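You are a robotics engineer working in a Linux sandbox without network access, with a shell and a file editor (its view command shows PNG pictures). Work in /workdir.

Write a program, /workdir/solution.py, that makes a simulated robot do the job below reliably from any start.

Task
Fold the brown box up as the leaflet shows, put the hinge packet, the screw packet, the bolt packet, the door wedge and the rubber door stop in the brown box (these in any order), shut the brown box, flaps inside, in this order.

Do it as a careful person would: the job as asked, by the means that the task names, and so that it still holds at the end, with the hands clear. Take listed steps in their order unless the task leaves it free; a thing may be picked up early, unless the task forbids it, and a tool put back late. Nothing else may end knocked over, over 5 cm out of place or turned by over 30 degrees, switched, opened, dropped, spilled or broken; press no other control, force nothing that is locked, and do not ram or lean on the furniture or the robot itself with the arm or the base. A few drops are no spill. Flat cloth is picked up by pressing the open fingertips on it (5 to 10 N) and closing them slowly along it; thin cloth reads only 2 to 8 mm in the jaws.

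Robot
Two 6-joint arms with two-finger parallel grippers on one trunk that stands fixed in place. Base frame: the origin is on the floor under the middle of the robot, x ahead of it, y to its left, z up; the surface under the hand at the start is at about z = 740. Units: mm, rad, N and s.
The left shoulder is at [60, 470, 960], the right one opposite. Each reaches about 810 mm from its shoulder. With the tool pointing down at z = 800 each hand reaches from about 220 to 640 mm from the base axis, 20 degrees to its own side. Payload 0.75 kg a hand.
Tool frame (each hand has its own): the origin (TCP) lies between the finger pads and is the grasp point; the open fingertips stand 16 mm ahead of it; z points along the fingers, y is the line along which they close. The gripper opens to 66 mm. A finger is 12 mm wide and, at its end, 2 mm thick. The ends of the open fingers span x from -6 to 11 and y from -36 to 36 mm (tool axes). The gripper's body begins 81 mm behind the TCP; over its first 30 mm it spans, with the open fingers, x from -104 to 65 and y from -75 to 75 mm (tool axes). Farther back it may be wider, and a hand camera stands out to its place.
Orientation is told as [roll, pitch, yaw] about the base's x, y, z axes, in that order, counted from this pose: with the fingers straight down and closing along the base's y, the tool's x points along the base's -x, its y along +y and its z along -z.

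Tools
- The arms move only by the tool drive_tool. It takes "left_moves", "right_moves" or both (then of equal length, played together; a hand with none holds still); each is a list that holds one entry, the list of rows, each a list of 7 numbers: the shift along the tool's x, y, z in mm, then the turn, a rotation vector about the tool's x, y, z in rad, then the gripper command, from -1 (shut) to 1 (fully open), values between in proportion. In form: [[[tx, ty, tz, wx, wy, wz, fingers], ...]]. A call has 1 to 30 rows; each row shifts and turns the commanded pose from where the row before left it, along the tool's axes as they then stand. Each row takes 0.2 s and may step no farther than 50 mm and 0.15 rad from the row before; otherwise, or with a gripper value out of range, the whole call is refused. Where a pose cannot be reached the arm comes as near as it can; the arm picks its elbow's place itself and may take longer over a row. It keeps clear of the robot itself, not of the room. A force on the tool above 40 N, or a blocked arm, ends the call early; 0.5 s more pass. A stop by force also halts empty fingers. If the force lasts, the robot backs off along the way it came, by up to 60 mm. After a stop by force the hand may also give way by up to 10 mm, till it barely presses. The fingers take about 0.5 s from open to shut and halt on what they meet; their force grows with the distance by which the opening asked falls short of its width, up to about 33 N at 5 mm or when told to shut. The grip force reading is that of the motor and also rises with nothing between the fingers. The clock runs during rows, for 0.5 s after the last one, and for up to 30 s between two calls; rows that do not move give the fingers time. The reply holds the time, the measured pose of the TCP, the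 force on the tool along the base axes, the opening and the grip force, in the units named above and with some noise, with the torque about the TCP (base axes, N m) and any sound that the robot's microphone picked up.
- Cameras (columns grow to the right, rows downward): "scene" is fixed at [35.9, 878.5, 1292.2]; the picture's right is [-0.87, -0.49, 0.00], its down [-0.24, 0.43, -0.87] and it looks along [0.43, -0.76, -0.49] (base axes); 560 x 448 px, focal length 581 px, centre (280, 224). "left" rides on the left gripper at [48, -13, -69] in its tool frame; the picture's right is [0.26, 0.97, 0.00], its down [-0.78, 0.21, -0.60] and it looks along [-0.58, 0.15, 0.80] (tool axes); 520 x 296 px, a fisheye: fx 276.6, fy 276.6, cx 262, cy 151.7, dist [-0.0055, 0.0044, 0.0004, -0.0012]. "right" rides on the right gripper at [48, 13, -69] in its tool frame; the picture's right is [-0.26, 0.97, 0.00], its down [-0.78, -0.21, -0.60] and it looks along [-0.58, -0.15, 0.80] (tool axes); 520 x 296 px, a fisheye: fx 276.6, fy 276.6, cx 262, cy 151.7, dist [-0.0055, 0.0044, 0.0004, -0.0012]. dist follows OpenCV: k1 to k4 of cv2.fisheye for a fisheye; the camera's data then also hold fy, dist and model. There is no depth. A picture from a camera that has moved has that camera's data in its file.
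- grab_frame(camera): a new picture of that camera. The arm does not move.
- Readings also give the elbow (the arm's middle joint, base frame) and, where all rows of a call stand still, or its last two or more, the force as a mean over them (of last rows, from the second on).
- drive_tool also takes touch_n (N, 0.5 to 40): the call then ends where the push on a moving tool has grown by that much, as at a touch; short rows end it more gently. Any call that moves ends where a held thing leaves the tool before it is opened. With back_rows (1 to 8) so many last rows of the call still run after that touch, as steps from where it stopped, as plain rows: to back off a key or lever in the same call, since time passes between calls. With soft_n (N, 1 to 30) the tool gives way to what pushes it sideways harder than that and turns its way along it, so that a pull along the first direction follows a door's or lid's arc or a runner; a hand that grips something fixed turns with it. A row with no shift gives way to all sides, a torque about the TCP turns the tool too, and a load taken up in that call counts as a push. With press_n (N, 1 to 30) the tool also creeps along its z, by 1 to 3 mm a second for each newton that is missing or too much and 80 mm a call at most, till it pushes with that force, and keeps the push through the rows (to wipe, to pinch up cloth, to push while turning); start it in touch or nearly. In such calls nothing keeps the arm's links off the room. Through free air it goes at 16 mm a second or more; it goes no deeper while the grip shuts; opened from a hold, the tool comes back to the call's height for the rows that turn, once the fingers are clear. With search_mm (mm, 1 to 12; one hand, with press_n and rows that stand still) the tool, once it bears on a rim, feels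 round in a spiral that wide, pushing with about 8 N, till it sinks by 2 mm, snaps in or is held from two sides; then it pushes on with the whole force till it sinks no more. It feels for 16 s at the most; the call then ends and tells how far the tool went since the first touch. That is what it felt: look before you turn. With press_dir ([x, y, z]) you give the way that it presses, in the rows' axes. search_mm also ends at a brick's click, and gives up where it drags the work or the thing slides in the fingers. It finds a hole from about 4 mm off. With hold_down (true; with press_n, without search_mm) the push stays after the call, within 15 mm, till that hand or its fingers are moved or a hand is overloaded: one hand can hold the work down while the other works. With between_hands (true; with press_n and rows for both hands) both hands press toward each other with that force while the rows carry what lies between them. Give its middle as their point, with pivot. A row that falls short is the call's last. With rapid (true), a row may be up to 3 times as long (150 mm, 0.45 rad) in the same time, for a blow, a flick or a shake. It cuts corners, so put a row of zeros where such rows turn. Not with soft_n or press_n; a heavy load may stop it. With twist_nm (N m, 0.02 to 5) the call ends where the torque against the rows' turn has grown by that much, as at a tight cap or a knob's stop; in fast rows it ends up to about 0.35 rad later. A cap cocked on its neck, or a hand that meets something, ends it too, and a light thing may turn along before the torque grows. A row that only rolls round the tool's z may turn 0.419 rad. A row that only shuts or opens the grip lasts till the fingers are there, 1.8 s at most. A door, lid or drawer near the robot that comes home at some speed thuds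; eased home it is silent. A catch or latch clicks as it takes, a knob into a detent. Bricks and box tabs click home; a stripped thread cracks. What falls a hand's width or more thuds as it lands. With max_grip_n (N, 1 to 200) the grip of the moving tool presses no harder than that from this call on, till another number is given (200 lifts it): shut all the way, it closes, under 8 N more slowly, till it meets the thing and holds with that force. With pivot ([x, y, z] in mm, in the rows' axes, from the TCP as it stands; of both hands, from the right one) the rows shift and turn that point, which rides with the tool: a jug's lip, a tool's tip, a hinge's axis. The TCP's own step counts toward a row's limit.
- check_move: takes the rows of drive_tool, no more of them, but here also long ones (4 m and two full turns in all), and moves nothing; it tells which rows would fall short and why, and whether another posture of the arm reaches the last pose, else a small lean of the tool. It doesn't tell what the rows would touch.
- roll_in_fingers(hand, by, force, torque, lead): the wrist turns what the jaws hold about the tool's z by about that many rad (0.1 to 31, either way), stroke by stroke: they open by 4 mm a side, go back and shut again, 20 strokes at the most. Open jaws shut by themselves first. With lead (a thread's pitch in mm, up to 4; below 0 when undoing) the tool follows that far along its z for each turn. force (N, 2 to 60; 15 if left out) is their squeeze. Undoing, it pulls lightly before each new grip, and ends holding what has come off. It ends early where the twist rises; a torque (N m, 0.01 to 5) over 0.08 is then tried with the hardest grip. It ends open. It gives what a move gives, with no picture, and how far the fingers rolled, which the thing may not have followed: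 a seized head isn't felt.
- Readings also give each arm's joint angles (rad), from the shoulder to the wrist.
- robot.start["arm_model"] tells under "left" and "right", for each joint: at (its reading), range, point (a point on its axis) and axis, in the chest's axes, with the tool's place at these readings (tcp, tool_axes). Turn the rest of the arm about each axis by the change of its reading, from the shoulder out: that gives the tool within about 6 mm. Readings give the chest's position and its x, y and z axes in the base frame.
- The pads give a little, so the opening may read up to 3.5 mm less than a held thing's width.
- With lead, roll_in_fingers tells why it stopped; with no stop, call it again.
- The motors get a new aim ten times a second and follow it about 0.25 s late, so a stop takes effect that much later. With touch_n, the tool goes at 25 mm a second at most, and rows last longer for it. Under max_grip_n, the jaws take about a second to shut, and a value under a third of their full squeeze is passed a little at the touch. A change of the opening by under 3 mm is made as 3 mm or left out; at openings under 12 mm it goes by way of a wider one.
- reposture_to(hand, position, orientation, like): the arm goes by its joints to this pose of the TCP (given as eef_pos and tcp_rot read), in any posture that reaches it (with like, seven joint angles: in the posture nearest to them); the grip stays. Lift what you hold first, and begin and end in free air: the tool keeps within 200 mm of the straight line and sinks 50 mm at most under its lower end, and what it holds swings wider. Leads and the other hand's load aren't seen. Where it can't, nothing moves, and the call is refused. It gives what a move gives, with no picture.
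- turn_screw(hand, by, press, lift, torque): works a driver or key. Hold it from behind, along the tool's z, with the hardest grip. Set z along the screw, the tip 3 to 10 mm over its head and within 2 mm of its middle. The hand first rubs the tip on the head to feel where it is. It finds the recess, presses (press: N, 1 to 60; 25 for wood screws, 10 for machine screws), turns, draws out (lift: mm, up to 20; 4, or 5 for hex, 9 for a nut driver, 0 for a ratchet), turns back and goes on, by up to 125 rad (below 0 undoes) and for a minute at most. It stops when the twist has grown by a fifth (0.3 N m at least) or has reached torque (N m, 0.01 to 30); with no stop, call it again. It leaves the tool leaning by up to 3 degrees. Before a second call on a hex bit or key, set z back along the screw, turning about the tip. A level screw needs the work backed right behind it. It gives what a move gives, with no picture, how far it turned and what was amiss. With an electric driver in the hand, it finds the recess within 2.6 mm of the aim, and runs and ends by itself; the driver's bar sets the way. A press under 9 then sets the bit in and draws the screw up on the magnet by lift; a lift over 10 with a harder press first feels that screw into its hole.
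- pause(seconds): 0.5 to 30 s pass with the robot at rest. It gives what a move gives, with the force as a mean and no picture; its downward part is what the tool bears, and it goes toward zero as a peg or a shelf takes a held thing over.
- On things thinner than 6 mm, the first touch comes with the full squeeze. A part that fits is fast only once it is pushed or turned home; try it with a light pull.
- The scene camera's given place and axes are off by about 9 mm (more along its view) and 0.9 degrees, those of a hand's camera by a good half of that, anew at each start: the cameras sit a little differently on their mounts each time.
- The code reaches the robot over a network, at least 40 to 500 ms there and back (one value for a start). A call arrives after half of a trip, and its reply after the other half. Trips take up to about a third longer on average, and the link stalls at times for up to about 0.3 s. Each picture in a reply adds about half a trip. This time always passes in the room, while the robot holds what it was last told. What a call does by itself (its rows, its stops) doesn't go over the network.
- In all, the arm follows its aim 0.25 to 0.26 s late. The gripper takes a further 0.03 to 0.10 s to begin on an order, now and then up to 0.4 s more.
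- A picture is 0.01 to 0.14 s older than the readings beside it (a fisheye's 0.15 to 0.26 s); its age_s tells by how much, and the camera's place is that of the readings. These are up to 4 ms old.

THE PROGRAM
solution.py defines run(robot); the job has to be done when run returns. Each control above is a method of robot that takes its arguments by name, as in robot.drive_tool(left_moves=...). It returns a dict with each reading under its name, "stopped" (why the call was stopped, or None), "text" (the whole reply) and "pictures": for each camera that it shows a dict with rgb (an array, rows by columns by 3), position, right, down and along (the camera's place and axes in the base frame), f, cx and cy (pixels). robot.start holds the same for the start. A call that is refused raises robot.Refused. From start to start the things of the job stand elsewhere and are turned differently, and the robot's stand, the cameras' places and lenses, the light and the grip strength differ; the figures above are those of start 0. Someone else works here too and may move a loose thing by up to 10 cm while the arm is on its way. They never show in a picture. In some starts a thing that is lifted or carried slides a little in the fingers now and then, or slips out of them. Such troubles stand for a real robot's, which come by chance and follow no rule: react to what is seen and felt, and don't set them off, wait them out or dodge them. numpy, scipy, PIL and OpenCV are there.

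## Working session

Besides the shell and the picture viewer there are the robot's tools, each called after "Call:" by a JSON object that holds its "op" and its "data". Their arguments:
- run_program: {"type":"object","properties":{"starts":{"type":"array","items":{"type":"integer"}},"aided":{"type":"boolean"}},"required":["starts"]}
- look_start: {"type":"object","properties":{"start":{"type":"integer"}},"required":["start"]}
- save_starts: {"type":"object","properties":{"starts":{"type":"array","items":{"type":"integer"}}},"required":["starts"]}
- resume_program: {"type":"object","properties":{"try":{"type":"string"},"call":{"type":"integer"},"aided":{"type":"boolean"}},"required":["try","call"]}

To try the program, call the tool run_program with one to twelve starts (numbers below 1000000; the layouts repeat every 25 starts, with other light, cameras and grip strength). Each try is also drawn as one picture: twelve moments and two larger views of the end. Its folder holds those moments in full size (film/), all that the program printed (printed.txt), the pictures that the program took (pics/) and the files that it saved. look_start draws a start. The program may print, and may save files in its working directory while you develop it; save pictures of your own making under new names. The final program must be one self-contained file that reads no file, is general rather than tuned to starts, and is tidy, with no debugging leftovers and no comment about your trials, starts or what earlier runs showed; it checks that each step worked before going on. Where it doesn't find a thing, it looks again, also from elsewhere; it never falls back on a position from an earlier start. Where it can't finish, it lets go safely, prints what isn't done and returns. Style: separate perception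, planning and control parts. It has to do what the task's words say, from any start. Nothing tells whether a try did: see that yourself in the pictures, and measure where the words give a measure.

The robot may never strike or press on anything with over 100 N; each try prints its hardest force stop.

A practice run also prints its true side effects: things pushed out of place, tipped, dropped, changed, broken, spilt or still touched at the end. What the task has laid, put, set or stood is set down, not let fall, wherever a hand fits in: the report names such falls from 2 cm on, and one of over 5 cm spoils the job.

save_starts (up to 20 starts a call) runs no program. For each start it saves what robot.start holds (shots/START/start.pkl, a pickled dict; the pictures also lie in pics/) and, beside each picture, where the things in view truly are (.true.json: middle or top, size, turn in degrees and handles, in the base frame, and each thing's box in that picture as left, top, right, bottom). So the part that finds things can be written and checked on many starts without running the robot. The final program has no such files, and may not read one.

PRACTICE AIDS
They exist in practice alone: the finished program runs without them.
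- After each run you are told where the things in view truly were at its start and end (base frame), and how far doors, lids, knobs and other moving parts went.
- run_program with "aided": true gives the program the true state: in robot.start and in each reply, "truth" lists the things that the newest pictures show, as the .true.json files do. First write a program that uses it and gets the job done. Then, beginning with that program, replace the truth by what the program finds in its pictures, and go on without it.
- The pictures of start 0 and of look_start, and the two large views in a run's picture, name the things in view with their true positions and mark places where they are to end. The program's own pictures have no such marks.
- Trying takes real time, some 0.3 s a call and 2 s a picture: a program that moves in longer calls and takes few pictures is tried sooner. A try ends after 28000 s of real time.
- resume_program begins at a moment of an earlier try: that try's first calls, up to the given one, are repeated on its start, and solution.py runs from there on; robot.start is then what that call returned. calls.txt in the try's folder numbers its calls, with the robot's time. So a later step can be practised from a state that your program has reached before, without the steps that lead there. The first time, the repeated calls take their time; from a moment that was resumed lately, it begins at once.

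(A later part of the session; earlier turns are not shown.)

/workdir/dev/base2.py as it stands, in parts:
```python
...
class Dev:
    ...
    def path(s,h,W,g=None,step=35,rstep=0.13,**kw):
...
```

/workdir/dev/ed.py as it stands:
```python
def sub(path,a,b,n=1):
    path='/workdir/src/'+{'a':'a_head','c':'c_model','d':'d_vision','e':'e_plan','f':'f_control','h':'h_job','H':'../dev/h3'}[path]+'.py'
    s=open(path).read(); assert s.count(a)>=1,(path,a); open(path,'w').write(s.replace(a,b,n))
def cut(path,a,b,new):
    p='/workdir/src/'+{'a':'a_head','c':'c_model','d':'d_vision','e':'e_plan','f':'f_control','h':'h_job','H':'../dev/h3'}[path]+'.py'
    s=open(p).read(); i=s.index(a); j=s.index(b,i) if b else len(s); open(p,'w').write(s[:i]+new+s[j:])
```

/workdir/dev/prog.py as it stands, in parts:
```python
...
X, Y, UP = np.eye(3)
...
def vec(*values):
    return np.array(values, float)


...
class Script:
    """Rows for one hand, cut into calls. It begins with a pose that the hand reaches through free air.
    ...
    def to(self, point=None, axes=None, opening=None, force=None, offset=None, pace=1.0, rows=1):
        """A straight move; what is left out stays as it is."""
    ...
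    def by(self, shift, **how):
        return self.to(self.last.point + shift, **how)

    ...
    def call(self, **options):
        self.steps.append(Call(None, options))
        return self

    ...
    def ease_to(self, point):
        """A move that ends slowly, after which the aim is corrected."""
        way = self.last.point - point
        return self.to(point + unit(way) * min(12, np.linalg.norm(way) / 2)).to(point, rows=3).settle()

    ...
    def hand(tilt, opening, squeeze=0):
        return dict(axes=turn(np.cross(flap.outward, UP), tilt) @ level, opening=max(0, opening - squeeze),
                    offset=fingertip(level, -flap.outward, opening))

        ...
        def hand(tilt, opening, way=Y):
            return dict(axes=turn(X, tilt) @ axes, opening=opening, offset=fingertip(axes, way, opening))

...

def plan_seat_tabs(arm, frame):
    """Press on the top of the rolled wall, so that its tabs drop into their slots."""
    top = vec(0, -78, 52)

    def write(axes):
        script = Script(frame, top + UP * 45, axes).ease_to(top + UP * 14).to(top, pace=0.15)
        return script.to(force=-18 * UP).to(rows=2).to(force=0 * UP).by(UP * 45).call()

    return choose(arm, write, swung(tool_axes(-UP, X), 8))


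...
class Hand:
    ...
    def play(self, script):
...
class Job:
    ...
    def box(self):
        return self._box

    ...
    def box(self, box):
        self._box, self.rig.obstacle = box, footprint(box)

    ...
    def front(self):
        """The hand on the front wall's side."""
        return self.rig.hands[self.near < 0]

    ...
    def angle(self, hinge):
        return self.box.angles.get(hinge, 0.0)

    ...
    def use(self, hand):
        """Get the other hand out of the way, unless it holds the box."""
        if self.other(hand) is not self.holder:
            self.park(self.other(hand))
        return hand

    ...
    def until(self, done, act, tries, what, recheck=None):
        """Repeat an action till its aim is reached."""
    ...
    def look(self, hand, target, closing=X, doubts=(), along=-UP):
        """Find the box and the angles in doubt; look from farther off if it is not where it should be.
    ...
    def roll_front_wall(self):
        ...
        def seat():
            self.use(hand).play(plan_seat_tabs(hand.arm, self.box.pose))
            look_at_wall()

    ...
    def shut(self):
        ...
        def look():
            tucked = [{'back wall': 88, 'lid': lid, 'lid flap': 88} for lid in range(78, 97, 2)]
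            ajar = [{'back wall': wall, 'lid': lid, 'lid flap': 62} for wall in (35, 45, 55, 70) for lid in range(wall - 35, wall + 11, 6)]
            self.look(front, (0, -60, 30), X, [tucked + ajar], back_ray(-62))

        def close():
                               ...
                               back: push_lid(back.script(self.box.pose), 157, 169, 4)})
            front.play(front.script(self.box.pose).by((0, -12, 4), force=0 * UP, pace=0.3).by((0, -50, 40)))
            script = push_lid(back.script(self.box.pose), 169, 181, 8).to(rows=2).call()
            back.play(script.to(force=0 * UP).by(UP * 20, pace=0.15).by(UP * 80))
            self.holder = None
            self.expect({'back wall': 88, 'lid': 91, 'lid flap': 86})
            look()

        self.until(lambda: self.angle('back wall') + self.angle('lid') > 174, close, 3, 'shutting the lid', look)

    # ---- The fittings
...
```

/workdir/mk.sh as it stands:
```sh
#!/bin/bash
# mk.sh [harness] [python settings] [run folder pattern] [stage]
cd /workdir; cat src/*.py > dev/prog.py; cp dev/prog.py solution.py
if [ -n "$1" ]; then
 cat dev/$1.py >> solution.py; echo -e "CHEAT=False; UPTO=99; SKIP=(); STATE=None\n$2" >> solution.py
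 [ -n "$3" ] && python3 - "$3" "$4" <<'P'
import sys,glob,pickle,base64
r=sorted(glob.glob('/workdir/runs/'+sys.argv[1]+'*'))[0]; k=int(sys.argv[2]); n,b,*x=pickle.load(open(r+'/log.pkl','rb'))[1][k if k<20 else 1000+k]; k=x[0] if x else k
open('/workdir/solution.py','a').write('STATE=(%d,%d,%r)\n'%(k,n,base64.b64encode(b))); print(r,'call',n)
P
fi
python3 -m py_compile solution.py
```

```bash
cd /workdir && cat src/d_vision.py
```

```text
# ======================================================================================
# Perception
# ======================================================================================

def stated_camera(picture):
    u, _, v = np.linalg.svd(np.column_stack([picture[axis] for axis in ('right', 'down', 'along')]))
    return Pose(vec(*picture['position']), u @ v)


def sample(image, pixels):
    return map_coordinates(image, [pixels[..., 1], pixels[..., 0]], order=1, mode='nearest')


def ramp(value, low, high):
    return np.clip((value - low) / (high - low), 0, 1)


class View:
    """One picture of a hand camera and where it was taken from."""

    def __init__(self, picture, arm, opening=OPEN):
        self.arm, self.lens, self.opening = arm, picture, opening
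        self.joints = arm.inverse(stated_camera(picture).then(arm.mount.inverse()))
        self.camera = arm.true_camera(self.joints)
        self.clear = self._beside_fingers(picture['rgb'].shape[:2], opening)
        rgb = picture['rgb'].astype(np.float32)
        red, blue = rgb[..., 0], rgb[..., 2]
        overexposed = ramp(red - max(240, np.percentile(red, 98)), -11, -3)
        red += overexposed * np.maximum(0, np.minimum(1.4 * blue - red, 1.2 * (red - blue)))
        self.rgb = cv2.GaussianBlur(rgb, (0, 0), 0.7)
        self.grey = self.rgb.mean(2)
        warmth = self.rgb[..., 0] - self.rgb[..., 2]
        level = np.median(self.grey[warmth >= np.percentile(warmth, 92)])
        self.brightness = self.grey / level
        self.warmth = warmth / level
        self.chroma = warmth / (self.grey + 0.35 * level)
        self.light = np.log(self.brightness + 0.05)

    def tool_pixels(self, points):
        return self.project(self.arm.mount.nudged(self.arm.errors[10:]).inward(points))

    def _beside_fingers(self, shape, opening):
        """1 where the picture is not hidden by the hand's own fingers, else 0."""
        back = np.linspace(0, 78, 7)[:, None]
        outline = np.vstack([(vec(8.2, 0, 16) + back * vec(0.255, 0.3, -1))[::-1],
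                             vec(-2, 0, 16) + back * vec(-0.18, 0, -1), vec(0, 30, -75)]) + Y * opening / 2
        hidden = np.zeros(shape, np.uint8)
        for sign in (1, -1):
            cv2.fillPoly(hidden, [np.int32(self.tool_pixels(outline * [1, sign, 1]))], 1)
        return np.pad(1.0 - cv2.dilate(hidden, np.ones((13, 13)))[4:-4, 4:-4], 4)

    def hide(self, tool, opening):
        """Leave out what lies behind the other hand, whose tool has this pose."""
        def layer(z, x0, x1, y):
            return [(x, side, z) for x in np.linspace(x0, x1, 4) for side in (y, -y)]

        fingers = layer(16, -8, 13, opening / 2 + 4) + layer(-81, -22, 32, opening / 2 + 34)
        for part in (fingers, layer(-60, -125, 105, 60) + layer(-81, -30, 30, 85) + layer(-230, -60, 60, 50)):
            points = self.camera.inward(tool.outward(part))
            points = points[points[:, 2] > 0]
            if len(points) > 2:
                cv2.fillConvexPoly(self.clear, cv2.convexHull(np.int32(self.project(points))), 0)

    def project(self, points):
        """Pixels of points given in the camera's frame."""
        radius = np.hypot(points[..., 0], points[..., 1]) + 1e-9
        angle = np.arctan2(radius, points[..., 2])
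        bent = angle * np.polyval([*self.lens['dist'][::-1], 1], angle ** 2)
        return points[..., :2] * (self.lens['f'] * bent / radius)[..., None] + (self.lens['cx'], self.lens['cy'])

    def pixels(self, points):
        return self.project(self.camera.inward(points))

    def on_plane(self, pixels, height):
        """Where the rays of these pixels meet a level plane."""
        flat = (np.asarray(pixels, float) - (self.lens['cx'], self.lens['cy'])) / self.lens['f']
        bent = np.linalg.norm(flat, axis=-1, keepdims=True) + 1e-9
        angle = bent / np.polyval([*self.lens['dist'][::-1], 1], bent ** 2)
        rays = np.concatenate([flat / bent * np.sin(angle), np.cos(angle)], -1) @ self.camera.axes.T
        return self.camera.origin + rays * (height - self.camera.origin[2]) / np.minimum(rays[..., 2:], -1e-3)


class Edges:
    """The edges of the box that a view should show: outlines, edges between two faces, and creases."""

    OUTLINE, BETWEEN, CREASE = range(3)

    def __init__(self, view, box, panels=NAMES, in_picture=True):
        self.view, shape = view, Shape(box.angles)
        eye = box.pose.inward(view.camera.origin)
        chosen = np.flatnonzero(np.isin(EDGE_PANEL, [NAMES.index(name) for name in panels]))
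        if in_picture:
            chosen = chosen[sample(view.clear, view.pixels(box.pose.outward(shape.edge_points(chosen)))) > 0.5]
        points, own = shape.edge_points(chosen), EDGE_PANEL[chosen]
        depth = np.linalg.norm(points - eye, axis=1)
        across = np.cross(shape.edge_tangents(chosen), points - eye)
        across *= (depth / view.lens['f'] / (np.linalg.norm(across, axis=1) + 1e-9))[:, None]
        far_a, near_a, near_b, far_b = (shape.trace(eye, points + across * px) for px in (-3, -0.4, 0.4, 3))
        seen = (np.minimum(near_a[1], near_b[1]) > depth - 3) & ((near_a[0] == own) | (near_b[0] == own))
        card = np.array([hit[0] >= 0 for hit in (far_a, near_a, near_b, far_b)])
        outline = (card[0] == card[1]) & (card[2] == card[3]) & (card[1] != card[2])

        def unlike(a, b):
            with np.errstate(invalid='ignore'):
                return (np.sum(a[2] * b[2], 1) < 0.9) | ((a[0] != b[0]) & (np.abs(a[1] - b[1]) > 8))

        between = card.all(0) & unlike(near_a, near_b) & unlike(far_a, far_b)
        crease = card.all(0) & EDGE_CREASE[chosen] & ~unlike(far_a, far_b) & (far_a[2][:, 2] > 0.95) \
            & (EDGE_POINT[chosen, 2] > 0)
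        keep = seen & (outline | between | crease)
        self.chosen = chosen[keep]
        self.kind = np.select([outline, between], [self.OUTLINE, self.BETWEEN], self.CREASE)[keep]
        self.points = points[keep]
        self.across = (across * np.where(card[1], 1, -1)[:, None])[keep]        # one pixel long, off the card
        self.scale = view.lens['f'] / depth[keep]                               # pixels per mm

    def in_picture(self, box):
        """Pixels of the edge points and the unit normals there."""
        points = Shape(box.angles).edge_points(self.chosen)
        at, beside, ahead = (self.view.pixels(box.pose.outward(points + shift)) for shift in
                             (0, self.across, Shape(box.angles).edge_tangents(self.chosen)))
        normals = (ahead - at)[:, ::-1] * (1, -1)
        normals *= (np.sign(np.sum(normals * (beside - at), 1)) / (np.linalg.norm(normals, axis=1) + 1e-9))[:, None]
        return at, normals

    def strength(self, at, normals, offsets):
        """How much each place along each normal looks like its kind of edge; 1 is a clear edge."""
        view, result = self.view, np.zeros((len(at), len(offsets)))
        for kind in np.unique(self.kind):
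            mine = self.kind == kind

            def read(image, shift):
                return sample(image, at[mine, None] + normals[mine, None] * (offsets + shift)[..., None])

            if kind == self.OUTLINE:
                by_colour = (read(view.warmth, -1) - read(view.warmth, 1)) / 0.12 \
                    * ramp(read(view.chroma, -2) - read(view.chroma, 2), 0.04, 0.12)
                by_glare = (read(view.light, -1) - read(view.light, 1)) / 0.3 \
                    * ramp(read(view.rgb[..., 1], -2), 205, 225) * ramp(read(view.chroma, -2), 0.08, 0.12)
                value = np.maximum(by_colour, by_glare) * ramp(read(view.brightness, 3), 0.2, 0.3)
            elif kind == self.BETWEEN:
                value = np.abs(read(view.light, -1) - read(view.light, 1)) / 0.12 \
                    * ramp(np.minimum(read(view.chroma, -2.5), read(view.chroma, 2.5)), 0.12, 0.2)
            else:
                mm = self.scale[mine, None]
                value = (np.minimum(read(view.light, -4 * mm), read(view.light, 4 * mm))
                         - (read(view.light, -mm) + read(view.light, mm)) / 2) / 0.04
            result[mine] = value * (read(view.clear, 0) > 0.5)
        return result

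    def match(self, box, window):
        """The best edge near each point: its pixel, the normal and a weight."""
        at, normals = self.in_picture(box)
        offsets = np.linspace(-window, window, 2 * int(min(window * 4, 24)) + 1)
        strength = self.strength(at, normals, offsets)
        best = (np.maximum(strength, 0) * (1 - 0.3 * (offsets / window) ** 2)).argmax(1)
        weight = ramp(strength[np.arange(len(at)), best], 0.3, 0.9) * (np.abs(offsets[best]) < window)
        weight *= vec(1, 0.5, 0.4 * (window < 5))[self.kind]
        return at + normals * offsets[best, None], normals, weight

    def unhidden(self, box):
        """Which points have nothing dark, such as the other hand, before or behind them."""
        at, normals = self.in_picture(box)
        return np.minimum(*(sample(self.view.brightness, at + normals * px) for px in (-3, 3))) > 0.27

    def support(self, box, window=1.5):
        """For each point, how clearly the picture has an edge there (0 to 1)."""
        at, normals = self.in_picture(box)
        return ramp(self.strength(at, normals, np.linspace(-window, window, 5)).max(1), 0.3, 0.9)


Fit = namedtuple('Fit', 'box covariance support count')


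def refine(view, box, hinges=(), spread=(20, 20, 2, 0.005, 0.005, 0.1), windows=(8, 5, 3, 2), panels=NAMES):
    """Fit the box's pose and some hinge angles to the edges near the given guess.

    `spread` is how far the pose may be off (shifts and turns in the box's own axes), `hinges` how far their angles.
    """
    hinges = dict(hinges)
    spread = np.r_[spread, list(hinges.values())]
    x = np.zeros(len(spread))

    def moved(x):
        return Box(box.pose.nudged(x[:6]), {**box.angles, **{h: box.angles.get(h, 0) + d for h, d in zip(hinges, x[6:])}})

    information = np.diag(spread ** -2.0)
    for window in windows:
        edges = Edges(view, moved(x), panels)
        if len(edges.chosen) < 12:
            return Fit(box, np.diag(spread ** 2), 0.0, 0)
        found, normals, weight = edges.match(moved(x), window)

        def misses(x):
            trial = moved(x)
            return np.sum((view.pixels(trial.pose.outward(Shape(trial.angles).edge_points(edges.chosen))) - found) * normals, 1)

        miss = misses(x)
        steps = np.r_[[0.05] * 3, [2e-4] * 3, [0.05] * len(hinges)]
        slope = np.column_stack([(misses(x + step) - miss) / step.sum() for step in np.diag(steps)])
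        change = np.zeros(len(x))
        for tolerance in np.geomspace(window, max(0.5, window / 6), 6):
            trust = weight / (1 + ((miss + slope @ change) / tolerance) ** 2) / max(1.0, window / 3) ** 2
            information = slope.T @ (slope * trust[:, None]) + np.diag(spread ** -2.0)
            change = -np.linalg.solve(information, slope.T @ (trust * miss) + x / spread ** 2)
        x += change
    support = edges.support(moved(x))[(edges.kind == Edges.OUTLINE) & edges.unhidden(moved(x))]
    return Fit(moved(x), np.linalg.inv(information), support.sum() / max(1, len(support)), support.sum())


def search(view, box, shift, yaws, step, panels=NAMES, best=1):
    """Guesses from sliding and turning the box over the table till its outline lies on the card's."""
    edges = Edges(view, box, panels, in_picture=shift < 30)
    outline = np.flatnonzero(edges.kind == Edges.OUTLINE)
    outline = outline[::max(1, len(outline) // 110)]
    margin = (edges.across * edges.scale[:, None])[outline] * step * 0.7
    probes = np.stack([edges.points[outline] - margin, edges.points[outline] + margin])
    grid = np.arange(-(shift // step), shift // step + 1) * step
    shifts = np.array([(x, y, 0) for x in grid for y in grid])
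    guesses = []
    for yaw in yaws:
        axes = turn(UP, yaw) @ box.pose.axes
        pixels = view.pixels((probes @ axes.T + box.pose.origin)[None] + shifts[:, None, None])
        column, row = np.moveaxis(np.clip(pixels.round().astype(int), 0, np.array(view.grey.shape[::-1]) - 1), -1, 0)
        chroma, clear = view.chroma[row, column], view.clear[row, column].min(1)
        scores = np.sum((ramp(chroma[:, 0] - chroma[:, 1], 0.03, 0.12) - 0.35) * clear, 1)
        guesses.append((scores.max(), Box(Pose(box.pose.origin + shifts[scores.argmax()], axes), box.angles)))
    return [guess for _, guess in sorted(guesses, key=lambda pair: -pair[0])[:best]]


def find_flat_blank(view):
    """The flat blank anywhere before the robot, seen from an arm that is not calibrated yet."""
    middle = vec(0, 70, 0)
    fits = []
    for heading in range(0, 360, 20):
        axes = turn(UP, heading)
        start = Box(Pose(vec(410, 0, TABLE) - axes @ middle, axes), {})
        for guess in search(view, start, 220, (-7, 0, 7), 14):
            fits.append(refine(view, guess, spread=(30, 30, 15, 0.06, 0.06, 0.2), windows=(24, 16, 10)))
    fits = sorted(fits, key=lambda fit: -fit.count)[:4]
    fits = [refine(view, fit.box, spread=(30, 30, 15, 0.06, 0.06, 0.2), windows=(10, 6, 4, 2)) for fit in fits]
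    return max(fits, key=lambda fit: fit.count * fit.support)


def likeliest(view, box, options):
    """The box with those hinge angles, out of some options, for which the picture shows most of the panels' edges."""
    def score(angles):
        trial = Box(box.pose, {**box.angles, **angles})
        edges = Edges(view, trial, family(angles))
        if not len(edges.chosen):
            return 0
        worth = vec(1, 0.6, 0)[edges.kind] * edges.unhidden(trial)
        surprise = max(min(40, abs(angle - box.angles.get(hinge, 0))) for hinge, angle in angles.items())
        return np.sum((edges.support(trial) - 0.45) * worth) - (surprise / 25) ** 2

    return Box(box.pose, {**box.angles, **max(options, key=score)})


def between(hinge, low, high):
    return [{hinge: angle} for angle in np.arange(low, high + 1, 2.5)]


def locate_box(view, box, doubts, shift):
    """The box near where it is expected. Each of the `doubts` is a list of options for some hinge angles."""
    unsure = {hinge for options in doubts for hinge in options[0]}
    box = Box(Pose.on_table(*box.pose.origin[:2], box.pose.yaw), box.angles)
    steady = [name for name in NAMES if name not in family(unsure)]
    step = 2 + shift / 12
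    yaws = np.arange(-(shift // step // 2), shift // step // 2 + 1) * step * 0.6
    fits = [refine(view, guess, windows=(2 * step + 2, 6, 4, 2), panels=steady)
            for guess in search(view, box, shift, yaws, step, steady, best=2)]
    box = max(fits, key=lambda fit: fit.count * fit.support).box
    for options in doubts:
        box = likeliest(view, box, options)
    hinges = {name: 5.0 if name in unsure else 1.5 for name in NAMES if name in unsure or box.angles.get(name)}
    return refine(view, box, hinges, windows=(4, 3, 2))


LOOSE = (30, 30, 15, 0.06, 0.06, 0.2)


def track_flat_blank(view, pose, shift):
    """The flat blank near where it is expected, with all six degrees of freedom left to the picture."""
    guesses = search(view, Box(pose, {}), shift, np.linspace(-shift / 6, shift / 6, 5), shift / 7, best=2)
    fits = [refine(view, guess, spread=LOOSE, windows=(shift / 3 + 4, 10, 6, 4, 2, 2)) for guess in guesses]
    return max(fits, key=lambda fit: fit.count * fit.support)


class Calibration:
    """Finds the arms' misreadings from many views of the blank while it lies still."""

    SPREAD = np.r_[[0.035] * 6, 0.003, 0.005, 0.015, 0.015, [4.0] * 3, [0.008] * 3]
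    PLAY = np.diag(np.r_[[0.7] * 3, [0.002] * 3] ** 2)

    def __init__(self, arms):
        self.arms, self.sightings, self.fingertips, self.blank = arms, [], [], None

    def add(self, view, fit):
        seen = view.camera.inverse().then(fit.box.pose)
        whitening = np.linalg.inv(np.linalg.cholesky(fit.covariance * 4 + self.PLAY))
        self.sightings.append((view, seen, whitening))
        self.blank = self.blank or Pose.on_table(*fit.box.pose.origin[:2], fit.box.pose.yaw)
        self.solve()

    def add_fingertips(self, arm):
        """The fingertips' corners, as they stand out dark against what the views have had behind them."""
        views = [view for view, _, _ in self.sightings if view.arm is arm]
        background = np.percentile([view.brightness for view in views], 80, axis=0)
        for y, way in ((-34.0, (1, -1)), (32.6, (-0.3, -1))):
            corner = vec(8.2, y * arm.side, 16)
            left, top = views[0].tool_pixels(corner).astype(int) - 24
            window = background[top:top + 49, left:left + 49]
            dark = np.argwhere(window < np.percentile(window, [2, 75]).mean())[:, ::-1]
            found = dark[np.argmax(dark @ (way[0] * arm.side, way[1]))]
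            if found.min() > 0 and found.max() < 48:
                self.fingertips.append((views[0], corner, found + (left, top)))
        self.solve()

    def misses(self):
        rows = []
        for view, seen, whitening in self.sightings:
            off = view.arm.true_camera(view.joints).then(seen).inverse().then(self.blank)
            rows.append(whitening @ np.r_[off.origin, cv2.Rodrigues(off.axes)[0].ravel()])
        return np.array(rows)

    def solve(self):
        def residuals(x):
            self.blank = Pose.on_table(*x[:3])
            for arm, errors in zip(self.arms, x[3:].reshape(-1, 16)):
                arm.errors = errors * self.SPREAD
            tips = [(view.tool_pixels(corner) - pixel) / 1.2 for view, corner, pixel in self.fingertips]
            return np.concatenate([self.misses().ravel(), x[3:], *tips])

        start = np.concatenate([self.blank.origin[:2], [self.blank.yaw], *(arm.errors / self.SPREAD for arm in self.arms)])
        residuals(least_squares(residuals, start, loss='soft_l1', f_scale=2, max_nfev=8).x)


def likeness(view, name):
    """A picture that is high where the colour is that of a fitting, and the levels at which to cut it."""
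    red, green, blue = np.moveaxis(np.log(view.rgb + 12), -1, 0)
    yellow = np.minimum(red, green) - blue - 2 * np.maximum(red - green, 0)
    darkness = np.percentile(green[view.clear > 0], 70) - green
    return {'hinge packet': (blue - red, (0.05, 0.2, 0.35)),
            'bolt packet': (green - np.maximum(red, blue), (0.06, 0.11, 0.17)),
            'screw packet': (yellow, (0.2, 0.35, 0.5)),
            'door wedge': ((red - blue) * (yellow < 0.3), np.arange(0.34, 0.95, 0.06)),
            'rubber door stop': (darkness * (view.chroma < 0.2), np.arange(0.3, 1.4, 0.13))}[name]


def fit_outline(view, outline, corners, floor):
    """The pose on a level floor in which a convex thing has this outline, and the misfit in pixels."""
    ways = np.array([(cos(a), sin(a)) for a in range(0, 360, 10)])
    wanted = (outline @ ways.T).max(0)
    origin = view.on_plane((outline.min(0) + outline.max(0)) / 2, floor + corners[:, 2].max() / 2)
    origin[2], yaw = floor, 0.0
    for span, step in ((180, 10), (180, 6), (5, 0.5)):
        yaws = yaw + np.arange(-span, span, step)
        turned = np.array([corners @ turn(UP, each).T for each in yaws])
        reach, along_x, along_y = ((view.pixels(turned + origin + shift) @ ways.T).max(1) for shift in (0, X, Y))
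        slope = np.stack([along_x - reach, along_y - reach, np.ones_like(reach)], -1)
        steps = np.linalg.solve(slope.mT @ slope + np.diag([1e-6, 1e-6, 12]), slope.mT @ (wanted - reach)[..., None])
        misfit = np.sqrt(np.mean((wanted - reach - (slope @ steps)[..., 0]) ** 2, 1))
        best = misfit.argmin()
        origin, yaw = origin + np.r_[np.clip(steps[best, :2, 0], -40, 40), 0], yaws[best]
    return Pose(origin, turn(UP, yaw)), misfit[best]


def find_fitting(view, name, floor=TABLE):
    """The named fitting if the view shows all of it, else None."""
    image, levels = likeness(view, name)
    full_area = np.prod(np.ptp(STANCES[name][0].corners, axis=0)[:2])
    found = []
    for level in levels:
        mask = cv2.morphologyEx((image > level).astype(np.uint8), cv2.MORPH_CLOSE, np.ones((3, 3)))
        for contour in cv2.findContours(mask, cv2.RETR_LIST, cv2.CHAIN_APPROX_NONE)[0]:
            if len(contour) < 40 or cv2.contourArea(contour, True) > 0:
                continue
            hull = cv2.convexHull(contour)
            outline, area = hull[:, 0].astype(float), cv2.contourArea(hull)
            spot = view.on_plane(outline.mean(0), floor + 10)
            scale = view.lens['f'] / np.linalg.norm(spot - view.camera.origin)
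            if scale < 0.5 or not 0.3 < area / scale ** 2 / full_area < 2.2 or sample(view.clear, outline).min() < 0.5 \
                    or cv2.contourArea(contour) < 0.8 * area * (name not in PACKETS) or not on_the_table(spot):
                continue
            if name == 'door wedge' and is_printed(view, outline):
                continue
            for rarity, stance in enumerate(STANCES[name]):
                pose, misfit = fit_outline(view, outline, stance.corners, floor)
                found.append((misfit / (0.7 + 0.6 * scale) * (1.6 if rarity else 1), Fitting(name, stance, pose)))
    misfit, fitting = min(found, key=lambda pair: pair[0], default=(np.inf, None))
    DEBUG.append(misfit)
    return fitting if misfit < 1.2 else None


def is_printed(view, outline):
    """Whether a brown shape has white paper around it, like the drawings on the leaflet."""
    middle = outline.mean(0)
    around = sample(view.rgb[..., 2], middle + 2 * (outline - middle))
    return np.percentile(around, 65) > 0.95 * np.percentile(sample(view.rgb[..., 0], middle + 0.5 * (outline - middle)), 80)


def on_the_table(point):
    return 150 < point[0] < 800 and abs(point[1]) < 750
DEBUG=[]
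```

```bash
cd /workdir && ls runs | tail -22 | tr '\n' ' ' && python3 - <<'E'
import sys; sys.path.insert(0,'dev')
from ed import *
sub('e','''def plan_seat_tabs(arm, frame):
    """Press on the top of the rolled wall, so that its tabs drop into their slots."""
    top = vec(0, -78, 52)

    def write(axes):
        script = Script(frame, top + UP * 45, axes).ease_to(top + UP * 14).to(top, pace=0.15)
        return script.to(force=-18 * UP).to(rows=2).to(force=0 * UP).by(UP * 45).call()
''','''def plan_press(arm, frame, top, force):
    """Press on the top of the box with both open fingers."""
    def write(axes):
        script = Script(frame, top + UP * 45, axes).ease_to(top + UP * 14).to(top, pace=0.15)
        return script.to(force=-force * UP).to(rows=2).to(force=0 * UP).by(UP * 45).call()
''')
sub('h','plan_seat_tabs(hand.arm, self.box.pose)','plan_press(hand.arm, self.box.pose, vec(0, -78, 52), 18)')
sub('h','''        self.until(lambda: self.angle('back wall') + self.angle('lid') > 174, close, 3, 'shutting the lid', look)
''','''        def press():
            self.use(front).play(plan_press(front.arm, self.box.pose, vec(0, -55, 55), 12))
            look()

        def bent():
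            return self.angle('back wall') + self.angle('lid')

        self.until(lambda: bent() > 173, lambda: press() if bent() > 162 else close(), 5, 'shutting the lid', look)
''')
E
./mk.sh h3 "CHEAT=False"
```

```text
058_start17 058_start7 059_start17 060_start17 061_start17 062_start17 063_start0 063_start13 063_start16 063_start17 063_start18 063_start2 063_start21 063_start4 063_start5 063_start7 064_start2 065_start2 066_start2 067_start13 068_start13 069_start13 
```

Call:
{"op": "run_program", "data": {"starts": [25,26,27,28,29,30,32,33,41,42,43,49], "aided": true}}

```text
start 25: the program ran to its end; ended at 1546 s after 620 calls; force stops 0; side effects: none; picture: runs/070_start25/film.png
truly, at the start (base frame, mm): brown box middle [407.0, 149.0, 741.0], turned -158.0 degrees; hinge packet middle [522.0, 496.0, 749.0], turned -24.0 degrees; brown box inside top [408.0, 147.0, 743.0], turned -158.0 degrees; screw packet middle [566.0, 350.0, 750.0], turned 66.0 degrees; bolt packet middle [383.0, 396.0, 749.0], turned 146.0 degrees; door wedge middle [301.0, -199.0, 750.0], turned 104.0 degrees; rubber door stop middle [459.0, -302.0, 750.0], turned -62.0 degrees; brown box right back ear middle [325.0, 3.0, 741.0], turned to 0.0 degrees (shut 90.0, open 0.0); brown box right lid wing middle [373.0, -90.0, 741.0], turned to 0.0 degrees (shut 90.0, open 0.0); brown box right side middle [286.0, 100.0, 741.0], turned to 0.0 degrees (shut 90.0, open 0.0); brown box back wall middle [446.0, 50.0, 741.0], turned to -0.0 degrees (shut 90.0, open 0.0); brown box lid middle [484.0, -43.0, 741.0], turned to 0.0 degrees (shut 90.0, open 0.0); brown box right front ear middle [246.0, 200.0, 741.0], turned to -0.0 degrees (shut 90.0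, open 0.0); brown box lid flap middle [519.0, -132.0, 741.0], turned to 0.0 degrees (shut 90.0, open 0.0); brown box inner wall middle [348.0, 297.0, 741.0], turned to -0.0 degrees (shut 90.0, open 0.0); brown box wall top middle [358.0, 272.0, 741.0], turned to -0.0 degrees (shut 90.0, open 0.0)
truly, at the end (base frame, mm): brown box middle [425.0, 87.0, 741.0], turned -178.0 degrees; hinge packet middle [483.0, 102.0, 752.0], turned -87.0 degrees; brown box inside top [425.0, 85.0, 743.0], turned -178.0 degrees; screw packet middle [369.0, 104.0, 753.0], turned 93.0 degrees; bolt packet middle [425.0, 101.0, 752.0], turned 93.0 degrees; door wedge middle [452.0, 43.0, 753.0], turned 4.0 degrees; rubber door stop middle [371.0, 54.0, 753.0], turned -161.0 degrees; brown box wall top middle [422.0, 165.0, 790.0], turned to 86.8 degrees (shut 90.0, open 0.0); brown box front wall middle [422.0, 168.0, 766.0], turned to 89.4 degrees (shut 90.0, open 0.0); brown box lid flap middle [427.0, 23.0, 945.0], turned to 17.1 degrees (shut 90.0, open 0.0); brown box right side middle [319.0, 83.0, 766.0], turned to 91.6 degrees (shut 90.0, open 0.0); brown box right lid wing middle [327.0, 9.0, 852.0], turned to 96.0 degrees (shut 90.0, open 0.0); brown box lid middle [427.0, -6.0, 854.0], turned to 52.3 degrees (shut 90.0, open 0.0); brown box left side middle [530.0, 90.0, 766.0], turned to 91.6 degrees (shut 90.0, open 0.0); brown box left lid wing middle [527.0, 16.0, 852.0], turned to 95.9 degrees (shut 90.0, open 0.0); brown box right back ear middle [348.0, 5.0, 765.0], turned to 88.3 degrees (shut 90.0, open 0.0)
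truly, parts that move: brown box right back ear turns from 90 (shut) to 0 (open) degrees: 0 at the start, -29.7 to 162.4 on the way, 88.3 at the end; brown box right lid wing turns from 90 (shut) to 0 (open) degrees: 0 at the start, 0 to 172 on the way, 96 at the end; brown box right side turns from 90 (shut) to 0 (open) degrees: 0 at the start, 0 to 149.8 on the way, 91.6 at the end; brown box back wall turns from 90 (shut) to 0 (open) degrees: -0 at the start, -1.9 to 90.5 on the way, 75.6 at the end; brown box lid turns from 90 (shut) to 0 (open) degrees: 0 at the start, -0.7 to 91.7 on the way, 52.3 at the end; brown box right front ear turns from 90 (shut) to 0 (open) degrees: -0 at the start, -29.5 to 161.7 on the way, 89.6 at the end; brown box lid flap turns from 90 (shut) to 0 (open) degrees: 0 at the start, -7.1 to 127 on the way, 17.1 at the end; brown box inner wall turns from 90 (shut) to 0 (open) degrees: -0 at the start, -0 to 110 on the way, 92.3 at the end

start 26: the program ran to its end; ended at 1316 s after 475 calls; force stops 0; side effects: none; picture: runs/070_start26/film.png
truly, at the start (base frame, mm): brown box middle [392.0, 84.0, 741.0], turned 177.0 degrees; hinge packet middle [570.0, 295.0, 749.0], turned -146.0 degrees; brown box inside top [392.0, 82.0, 743.0], turned 177.0 degrees; screw packet middle [291.0, 302.0, 750.0], turned 88.0 degrees; bolt packet middle [578.0, 415.0, 749.0], turned -106.0 degrees; door wedge middle [432.0, -498.0, 750.0], turned -154.0 degrees; rubber door stop middle [324.0, -282.0, 750.0], turned 58.0 degrees; brown box inner wall middle [401.0, 244.0, 741.0], turned to -0.0 degrees (shut 90.0, open 0.0); brown box wall top middle [400.0, 217.0, 741.0], turned to -0.0 degrees (shut 90.0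, open 0.0); brown box left front ear middle [528.0, 184.0, 741.0], turned to -0.0 degrees (shut 90.0, open 0.0); brown box front wall middle [398.0, 190.0, 741.0], turned to -0.0 degrees (shut 90.0, open 0.0); brown box right lid wing middle [259.0, -118.0, 741.0], turned to 0.0 degrees (shut 90.0, open 0.0); brown box right back ear middle [255.0, -13.0, 741.0], turned to 0.0 degrees (shut 90.0, open 0.0); brown box lid middle [380.0, -122.0, 741.0], turned to 0.0 degrees (shut 90.0, open 0.0); brown box right front ear middle [268.0, 199.0, 741.0], turned to -0.0 degrees (shut 90.0, open 0.0); brown box left side middle [522.0, 76.0, 741.0], turned to 0.0 degrees (shut 90.0, open 0.0)
truly, at the end (base frame, mm): brown box middle [366.0, 287.0, 753.0], turned 172.0 degrees; hinge packet middle [570.0, 295.0, 749.0], turned -146.0 degrees; brown box inside top [366.0, 285.0, 754.0], turned 172.0 degrees; door wedge middle [380.0, 216.0, 755.0], turned 172.0 degrees; rubber door stop middle [328.0, -29.0, 750.0], turned -32.0 degrees; brown box lid flap middle [327.0, 24.0, 839.0], turned to 67.9 degrees (shut 90.0, open 0.0); brown box right lid wing middle [239.0, 112.0, 807.0], turned to 96.7 degrees (shut 90.0, open 0.0); brown box lid middle [337.0, 93.0, 789.0], turned to 3.8 degrees (shut 90.0, open 0.0); brown box left lid wing middle [437.0, 83.0, 807.0], turned to 97.3 degrees (shut 90.0, open 0.0); brown box right back ear middle [275.0, 217.0, 766.0], turned to 86.2 degrees (shut 90.0, open 0.0); brown box back wall middle [351.0, 185.0, 750.0], turned to 28.3 degrees (shut 90.0, open 0.0); brown box left back ear middle [433.0, 192.0, 766.0], turned to 82.7 degrees (shut 90.0, open 0.0); brown box right side middle [260.0, 299.0, 777.0], turned to 89.1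 degrees (shut 90.0, open 0.0); brown box left side middle [471.0, 268.0, 777.0], turned to 89.1 degrees (shut 90.0, open 0.0); brown box wall top middle [377.0, 357.0, 812.0], turned to 87.9 degrees (shut 90.0, open 0.0); brown box inner wall middle [376.0, 356.0, 788.0], turned to 91.3 degrees (shut 90.0, open 0.0)
truly, parts that move: brown box inner wall turns from 90 (shut) to 0 (open) degrees: -0 at the start, -1.4 to 110 on the way, 91.3 at the end; brown box wall top turns from 90 (shut) to 0 (open) degrees: -0 at the start, -0 to 97.6 on the way, 87.9 at the end; brown box left front ear turns from 90 (shut) to 0 (open) degrees: -0 at the start, -26.9 to 159.2 on the way, 89.6 at the end; brown box front wall turns from 90 (shut) to 0 (open) degrees: -0 at the start, -0.2 to 90.6 on the way, 89.4 at the end; brown box right lid wing turns from 90 (shut) to 0 (open) degrees: 0 at the start, 0 to 172 on the way, 96.7 at the end; brown box right back ear turns from 90 (shut) to 0 (open) degrees: 0 at the start, -32.7 to 161.8 on the way, 86.2 at the end; brown box lid turns from 90 (shut) to 0 (open) degrees: 0 at the start, -0.4 to 19.5 on the way, 3.8 at the end; brown box right front ear turns from 90 (shut) to 0 (open) degrees: -0 at the start, -32.4 to 161.5 on the way, 89.6 at the end

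start 27: the program ran to its end; ended at 1412 s after 540 calls; force stops 0; side effects: none; picture: runs/070_start27/film.png
truly, at the start (base frame, mm): brown box middle [426.0, -146.0, 741.0], turned 33.0 degrees; hinge packet middle [515.0, 300.0, 749.0], turned -39.0 degrees; brown box inside top [425.0, -145.0, 743.0], turned 33.0 degrees; screw packet middle [663.0, 267.0, 750.0], turned 45.0 degrees; bolt packet middle [329.0, 359.0, 749.0], turned 79.0 degrees; door wedge middle [449.0, -466.0, 750.0], turned 81.0 degrees; rubber door stop middle [376.0, -403.0, 750.0], turned -92.0 degrees; brown box lid flap middle [262.0, 108.0, 741.0], turned to 0.0 degrees (shut 90.0, open 0.0); brown box left side middle [316.0, -217.0, 741.0], turned to 0.0 degrees (shut 90.0, open 0.0); brown box lid middle [314.0, 27.0, 741.0], turned to -0.0 degrees (shut 90.0, open 0.0); brown box left front ear middle [374.0, -307.0, 741.0], turned to -0.0 degrees (shut 90.0, open 0.0); brown box right lid wing middle [414.0, 95.0, 741.0], turned to 0.0 degrees (shut 90.0, open 0.0); brown box front wall middle [483.0, -235.0, 741.0], turned to -0.0 degrees (shut 90.0, open 0.0); brown box left lid wing middle [211.0, -36.0, 741.0], turned to 0.0 degrees (shut 90.0, open 0.0); brown box left back ear middle [259.0, -129.0, 741.0], turned to 0.0 degrees (shut 90.0, open 0.0); brown box wall top middle [498.0, -258.0, 741.0], turned to -0.0 degrees (shut 90.0, open 0.0)
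truly, at the end (base frame, mm): brown box middle [386.0, -7.0, 741.0], turned 1.0 degrees; hinge packet middle [442.0, -20.0, 752.0], turned 91.0 degrees; brown box inside top [386.0, -5.0, 743.0], turned 1.0 degrees; screw packet middle [331.0, -30.0, 753.0], turned 91.0 degrees; bolt packet middle [387.0, -24.0, 752.0], turned 92.0 degrees; door wedge middle [413.0, 41.0, 753.0], turned 1.0 degrees; rubber door stop middle [329.0, 35.0, 753.0], turned -90.0 degrees; brown box wall top middle [387.0, -85.0, 790.0], turned to 87.6 degrees (shut 90.0, open 0.0); brown box front wall middle [387.0, -88.0, 766.0], turned to 89.4 degrees (shut 90.0, open 0.0); brown box left front ear middle [309.0, -86.0, 766.0], turned to 89.6 degrees (shut 90.0, open 0.0); brown box inner wall middle [387.0, -81.0, 766.0], turned to 91.6 degrees (shut 90.0, open 0.0); brown box back wall middle [385.0, 76.0, 766.0], turned to 87.5 degrees (shut 90.0, open 0.0); brown box lid flap middle [387.0, -77.0, 765.0], turned to 85.5 degrees (shut 90.0, open 0.0); brown box left back ear middle [305.0, 71.0, 766.0], turned to 89.4 degrees (shut 90.0, open 0.0); brown box right back ear middle [464.0, 73.0, 766.0], turned to 89.4 degrees (shut 90.0, open 0.0); brown box lid middle [386.0, 0.0, 787.0], turned to 94.2 degrees (shut 90.0, open 0.0)
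truly, parts that move: brown box lid flap turns from 90 (shut) to 0 (open) degrees: 0 at the start, 0 to 136.1 on the way, 85.5 at the end; brown box left side turns from 90 (shut) to 0 (open) degrees: 0 at the start, 0 to 150.7 on the way, 89.8 at the end; brown box lid turns from 90 (shut) to 0 (open) degrees: -0 at the start, -0.6 to 94.5 on the way, 94.2 at the end; brown box left front ear turns from 90 (shut) to 0 (open) degrees: -0 at the start, -32.7 to 160.9 on the way, 89.6 at the end; brown box right lid wing turns from 90 (shut) to 0 (open) degrees: 0 at the start, 0 to 172 on the way, 97.1 at the end; brown box front wall turns from 90 (shut) to 0 (open) degrees: -0 at the start, -0.2 to 90.5 on the way, 89.4 at the end; brown box left lid wing turns from 90 (shut) to 0 (open) degrees: 0 at the start, 0 to 172 on the way, 98.8 at the end; brown box left back ear turns from 90 (shut) to 0 (open) degrees: 0 at the start, -33 to 159.9 on the way, 89.4 at the end

start 28: the program ran to its end; ended at 1490 s after 535 calls; force stops 0; side effects: none; picture: runs/070_start28/film.png
truly, at the start (base frame, mm): brown box middle [444.0, 56.0, 741.0], turned -169.0 degrees; hinge packet middle [354.0, 363.0, 749.0], turned -36.0 degrees; brown box inside top [444.0, 54.0, 743.0], turned -169.0 degrees; screw packet middle [721.0, 342.0, 750.0], turned 64.0 degrees; bolt packet middle [482.0, 441.0, 749.0], turned -136.0 degrees; door wedge middle [379.0, -326.0, 750.0], turned -25.0 degrees; rubber door stop middle [381.0, -403.0, 750.0], turned -149.0 degrees; brown box right back ear middle [337.0, -73.0, 741.0], turned to 0.0 degrees (shut 90.0, open 0.0); brown box right lid wing middle [367.0, -173.0, 741.0], turned to 0.0 degrees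 (shut 90.0, open 0.0); brown box right side middle [316.0, 30.0, 741.0], turned to 0.0 degrees (shut 90.0, open 0.0); brown box back wall middle [465.0, -48.0, 741.0], turned to -0.0 degrees (shut 90.0, open 0.0); brown box lid middle [484.0, -146.0, 741.0], turned to 0.0 degrees (shut 90.0, open 0.0); brown box right front ear middle [295.0, 136.0, 741.0], turned to -0.0 degrees (shut 90.0, open 0.0); brown box wall top middle [418.0, 186.0, 741.0], turned to -0.0 degrees (shut 90.0, open 0.0); brown box inner wall middle [412.0, 213.0, 741.0], turned to -0.0 degrees (shut 90.0, open 0.0); brown box front wall middle [423.0, 160.0, 741.0], turned to -0.0 degrees (shut 90.0, open 0.0)
truly, at the end (base frame, mm): brown box middle [389.0, 3.0, 741.0], turned -179.0 degrees; brown box inside top [389.0, 1.0, 743.0], turned -179.0 degrees; brown box wall top middle [388.0, 81.0, 790.0], turned to 85.0 degrees (shut 90.0, open 0.0); brown box front wall middle [388.0, 84.0, 766.0], turned to 89.4 degrees (shut 90.0, open 0.0); brown box back wall middle [390.0, -80.0, 766.0], turned to 87.5 degrees (shut 90.0, open 0.0); brown box inner wall middle [388.0, 77.0, 767.0], turned to 94.2 degrees (shut 90.0, open 0.0); brown box lid flap middle [388.0, 73.0, 767.0], turned to 86.1 degrees (shut 90.0, open 0.0); brown box lid middle [389.0, -4.0, 788.0], turned to 93.6 degrees (shut 90.0, open 0.0)
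truly, parts that move: brown box right back ear turns from 90 (shut) to 0 (open) degrees: 0 at the start, -33.7 to 160.1 on the way, 89.4 at the end; brown box right lid wing turns from 90 (shut) to 0 (open) degrees: 0 at the start, 0 to 172 on the way, 96 at the end; brown box right side turns from 90 (shut) to 0 (open) degrees: 0 at the start, 0 to 150.9 on the way, 90.3 at the end; brown box back wall turns from 90 (shut) to 0 (open) degrees: -0 at the start, -0.2 to 90.5 on the way, 87.5 at the end; brown box lid turns from 90 (shut) to 0 (open) degrees: 0 at the start, -0.6 to 93.6 on the way, 93.6 at the end; brown box right front ear turns from 90 (shut) to 0 (open) degrees: -0 at the start, -33.4 to 158.2 on the way, 89.6 at the end; brown box wall top turns from 90 (shut) to 0 (open) degrees: -0 at the start, -0 to 98.1 on the way, 85 at the end; brown box inner wall turns from 90 (shut) to 0 (open) degrees: -0 at the start, -0 to 109.1 on the way, 94.2 at the end

start 29: the program ran to its end; ended at 1305 s after 536 calls; force stops 0; side effects: none; picture: runs/070_start29/film.png
truly, at the start (base frame, mm): brown box middle [459.0, 131.0, 741.0], turned -177.0 degrees; hinge packet middle [354.0, 348.0, 749.0], turned 21.0 degrees; brown box inside top [460.0, 129.0, 743.0], turned -177.0 degrees; screw packet middle [558.0, 423.0, 750.0], turned 46.0 degrees; bolt packet middle [632.0, 296.0, 749.0], turned 2.0 degrees; door wedge middle [474.0, -320.0, 750.0], turned 117.0 degrees; rubber door stop middle [345.0, -352.0, 750.0], turned 109.0 degrees; brown box right lid wing middle [350.0, -85.0, 741.0], turned to 0.0 degrees (shut 90.0, open 0.0); brown box right back ear middle [334.0, 19.0, 741.0], turned to 0.0 degrees (shut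 90.0, open 0.0); brown box lid middle [470.0, -75.0, 741.0], turned to 0.0 degrees (shut 90.0, open 0.0); brown box back wall middle [465.0, 25.0, 741.0], turned to -0.0 degrees (shut 90.0, open 0.0); brown box right side middle [329.0, 124.0, 741.0], turned to 0.0 degrees (shut 90.0, open 0.0); brown box lid flap middle [474.0, -171.0, 741.0], turned to 0.0 degrees (shut 90.0, open 0.0); brown box front wall middle [454.0, 236.0, 741.0], turned to -0.0 degrees (shut 90.0, open 0.0); brown box wall top middle [453.0, 264.0, 741.0], turned to -0.0 degrees (shut 90.0, open 0.0); brown box inner wall middle [452.0, 290.0, 741.0], turned to -0.0 degrees (shut 90.0, open 0.0)
truly, at the end (base frame, mm): brown box middle [391.0, 5.0, 741.0], turned -180.0 degrees; brown box inside top [391.0, 3.0, 743.0], turned -180.0 degrees; brown box wall top middle [390.0, 83.0, 790.0], turned to 88.2 degrees (shut 90.0, open 0.0); brown box front wall middle [390.0, 87.0, 766.0], turned to 89.4 degrees (shut 90.0, open 0.0); brown box back wall middle [391.0, -78.0, 766.0], turned to 87.9 degrees (shut 90.0, open 0.0); brown box inner wall middle [390.0, 80.0, 766.0], turned to 91.0 degrees (shut 90.0, open 0.0); brown box lid middle [391.0, -2.0, 786.0], turned to 94.4 degrees (shut 90.0, open 0.0)
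truly, parts that move: brown box right lid wing turns from 90 (shut) to 0 (open) degrees: 0 at the start, 0 to 172 on the way, 95.7 at the end; brown box right back ear turns from 90 (shut) to 0 (open) degrees: 0 at the start, -30.1 to 159.7 on the way, 89.5 at the end; brown box lid turns from 90 (shut) to 0 (open) degrees: 0 at the start, -0.7 to 94.4 on the way, 94.4 at the end; brown box back wall turns from 90 (shut) to 0 (open) degrees: -0 at the start, -0.9 to 90.5 on the way, 87.9 at the end; brown box right side turns from 90 (shut) to 0 (open) degrees: 0 at the start, 0 to 149.9 on the way, 89.9 at the end; brown box lid flap turns from 90 (shut) to 0 (open) degrees: 0 at the start, 0 to 133.1 on the way, 85.4 at the end; brown box front wall turns from 90 (shut) to 0 (open) degrees: -0 at the start, -0.2 to 90.4 on the way, 89.4 at the end; brown box wall top turns from 90 (shut) to 0 (open) degrees: -0 at the start, -0 to 97.3 on the way, 88.2 at the end

start 30: the program ran to its end; ended at 282 s after 131 calls; force stops 0; side effects: none; picture: runs/070_start30/film.png
truly, at the start (base frame, mm): brown box middle [449.0, -17.0, 741.0], turned 7.0 degrees; hinge packet middle [346.0, 353.0, 749.0], turned 73.0 degrees; brown box inside top [449.0, -15.0, 743.0], turned 7.0 degrees; screw packet middle [462.0, 401.0, 750.0], turned -91.0 degrees; bolt packet middle [706.0, 257.0, 749.0], turned -14.0 degrees; door wedge middle [566.0, -321.0, 750.0], turned 132.0 degrees; rubber door stop middle [365.0, -448.0, 750.0], turned -143.0 degrees; brown box left lid wing middle [304.0, 176.0, 741.0], turned to 0.0 degrees (shut 90.0, open 0.0); brown box left back ear middle [307.0, 72.0, 741.0], turned to 0.0 degrees (shut 90.0, open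 0.0); brown box lid middle [424.0, 188.0, 741.0], turned to 0.0 degrees (shut 90.0, open 0.0); brown box back wall middle [436.0, 88.0, 741.0], turned to -0.0 degrees (shut 90.0, open 0.0); brown box lid flap middle [412.0, 283.0, 741.0], turned to 0.0 degrees (shut 90.0, open 0.0); brown box left front ear middle [332.0, -140.0, 741.0], turned to -0.0 degrees (shut 90.0, open 0.0); brown box left side middle [319.0, -33.0, 741.0], turned to 0.0 degrees (shut 90.0, open 0.0); brown box front wall middle [462.0, -122.0, 741.0], turned to -0.0 degrees (shut 90.0, open 0.0); brown box right lid wing middle [543.0, 205.0, 741.0], turned to 0.0 degrees (shut 90.0, open 0.0)
truly, at the end (base frame, mm): brown box middle [449.0, -17.0, 741.0], turned 7.0 degrees; hinge packet middle [346.0, 353.0, 749.0], turned 73.0 degrees; brown box inside top [449.0, -15.0, 743.0], turned 7.0 degrees; screw packet middle [462.0, 401.0, 750.0], turned -91.0 degrees; bolt packet middle [547.0, 414.0, 749.0], turned 89.0 degrees; door wedge middle [542.0, -347.0, 750.0], turned 179.0 degrees; rubber door stop middle [365.0, -448.0, 750.0], turned -143.0 degrees; brown box inner wall middle [468.0, -176.0, 741.0], turned to -0.0 degrees (shut 90.0, open 0.0); brown box wall top middle [465.0, -149.0, 741.0], turned to -0.0 degrees (shut 90.0, open 0.0); brown box front wall middle [462.0, -122.0, 741.0], turned to -0.0 degrees (shut 90.0, open 0.0); brown box right front ear middle [591.0, -108.0, 741.0], turned to -0.0 degrees (shut 90.0, open 0.0); brown box lid flap middle [412.0, 283.0, 741.0], turned to 0.0 degrees (shut 90.0, open 0.0); box leaflet middle [784.0, -137.0, 873.0], turned -96.0 degrees; brown box left front ear middle [332.0, -140.0, 741.0], turned to -0.0 degrees (shut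 90.0, open 0.0); brown box lid middle [424.0, 188.0, 741.0], turned to 0.0 degrees (shut 90.0, open 0.0); brown box left lid wing middle [304.0, 176.0, 741.0], turned to 0.0 degrees (shut 90.0, open 0.0)
truly, parts that move: brown box left lid wing turns from 90 (shut) to 0 (open) degrees: 0 at the start, 0 to 0 on the way, 0 at the end; brown box left back ear turns from 90 (shut) to 0 (open) degrees: 0 at the start, 0 to 0 on the way, 0 at the end; brown box lid turns from 90 (shut) to 0 (open) degrees: 0 at the start, 0 to 0 on the way, 0 at the end; brown box back wall turns from 90 (shut) to 0 (open) degrees: -0 at the start, -0 to -0 on the way, -0 at the end; brown box lid flap turns from 90 (shut) to 0 (open) degrees: 0 at the start, 0 to 0 on the way, 0 at the end; brown box left front ear turns from 90 (shut) to 0 (open) degrees: -0 at the start, -0 to -0 on the way, -0 at the end; brown box left side turns from 90 (shut) to 0 (open) degrees: 0 at the start, 0 to 0 on the way, 0 at the end; brown box front wall turns from 90 (shut) to 0 (open) degrees: -0 at the start, -0 to -0 on the way, -0 at the end

start 32: the program ran to its end; ended at 1353 s after 536 calls; force stops 0; side effects: none; picture: runs/070_start32/film.png
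truly, at the start (base frame, mm): brown box middle [365.0, 61.0, 741.0], turned 172.0 degrees; hinge packet middle [319.0, 301.0, 749.0], turned 156.0 degrees; brown box inside top [364.0, 60.0, 743.0], turned 172.0 degrees; screw packet middle [467.0, 426.0, 750.0], turned -70.0 degrees; bolt packet middle [558.0, 371.0, 749.0], turned 24.0 degrees; door wedge middle [357.0, -349.0, 750.0], turned -62.0 degrees; rubber door stop middle [243.0, -314.0, 750.0], turned 87.0 degrees; brown box inner wall middle [386.0, 220.0, 741.0], turned to -0.0 degrees (shut 90.0, open 0.0); brown box back wall middle [350.0, -43.0, 741.0], turned to -0.0 degrees (shut 90.0, open 0.0); brown box wall top middle [382.0, 193.0, 741.0], turned to -0.0 degrees (shut 90.0, open 0.0); brown box front wall middle [379.0, 166.0, 741.0], turned to -0.0 degrees (shut 90.0, open 0.0); brown box right front ear middle [250.0, 186.0, 741.0], turned to -0.0 degrees (shut 90.0, open 0.0); brown box lid middle [337.0, -143.0, 741.0], turned to 0.0 degrees (shut 90.0, open 0.0); brown box left back ear middle [480.0, -60.0, 741.0], turned to 0.0 degrees (shut 90.0, open 0.0); brown box right back ear middle [221.0, -25.0, 741.0], turned to 0.0 degrees (shut 90.0, open 0.0); brown box left lid wing middle [456.0, -162.0, 741.0], turned to 0.0 degrees (shut 90.0, open 0.0)
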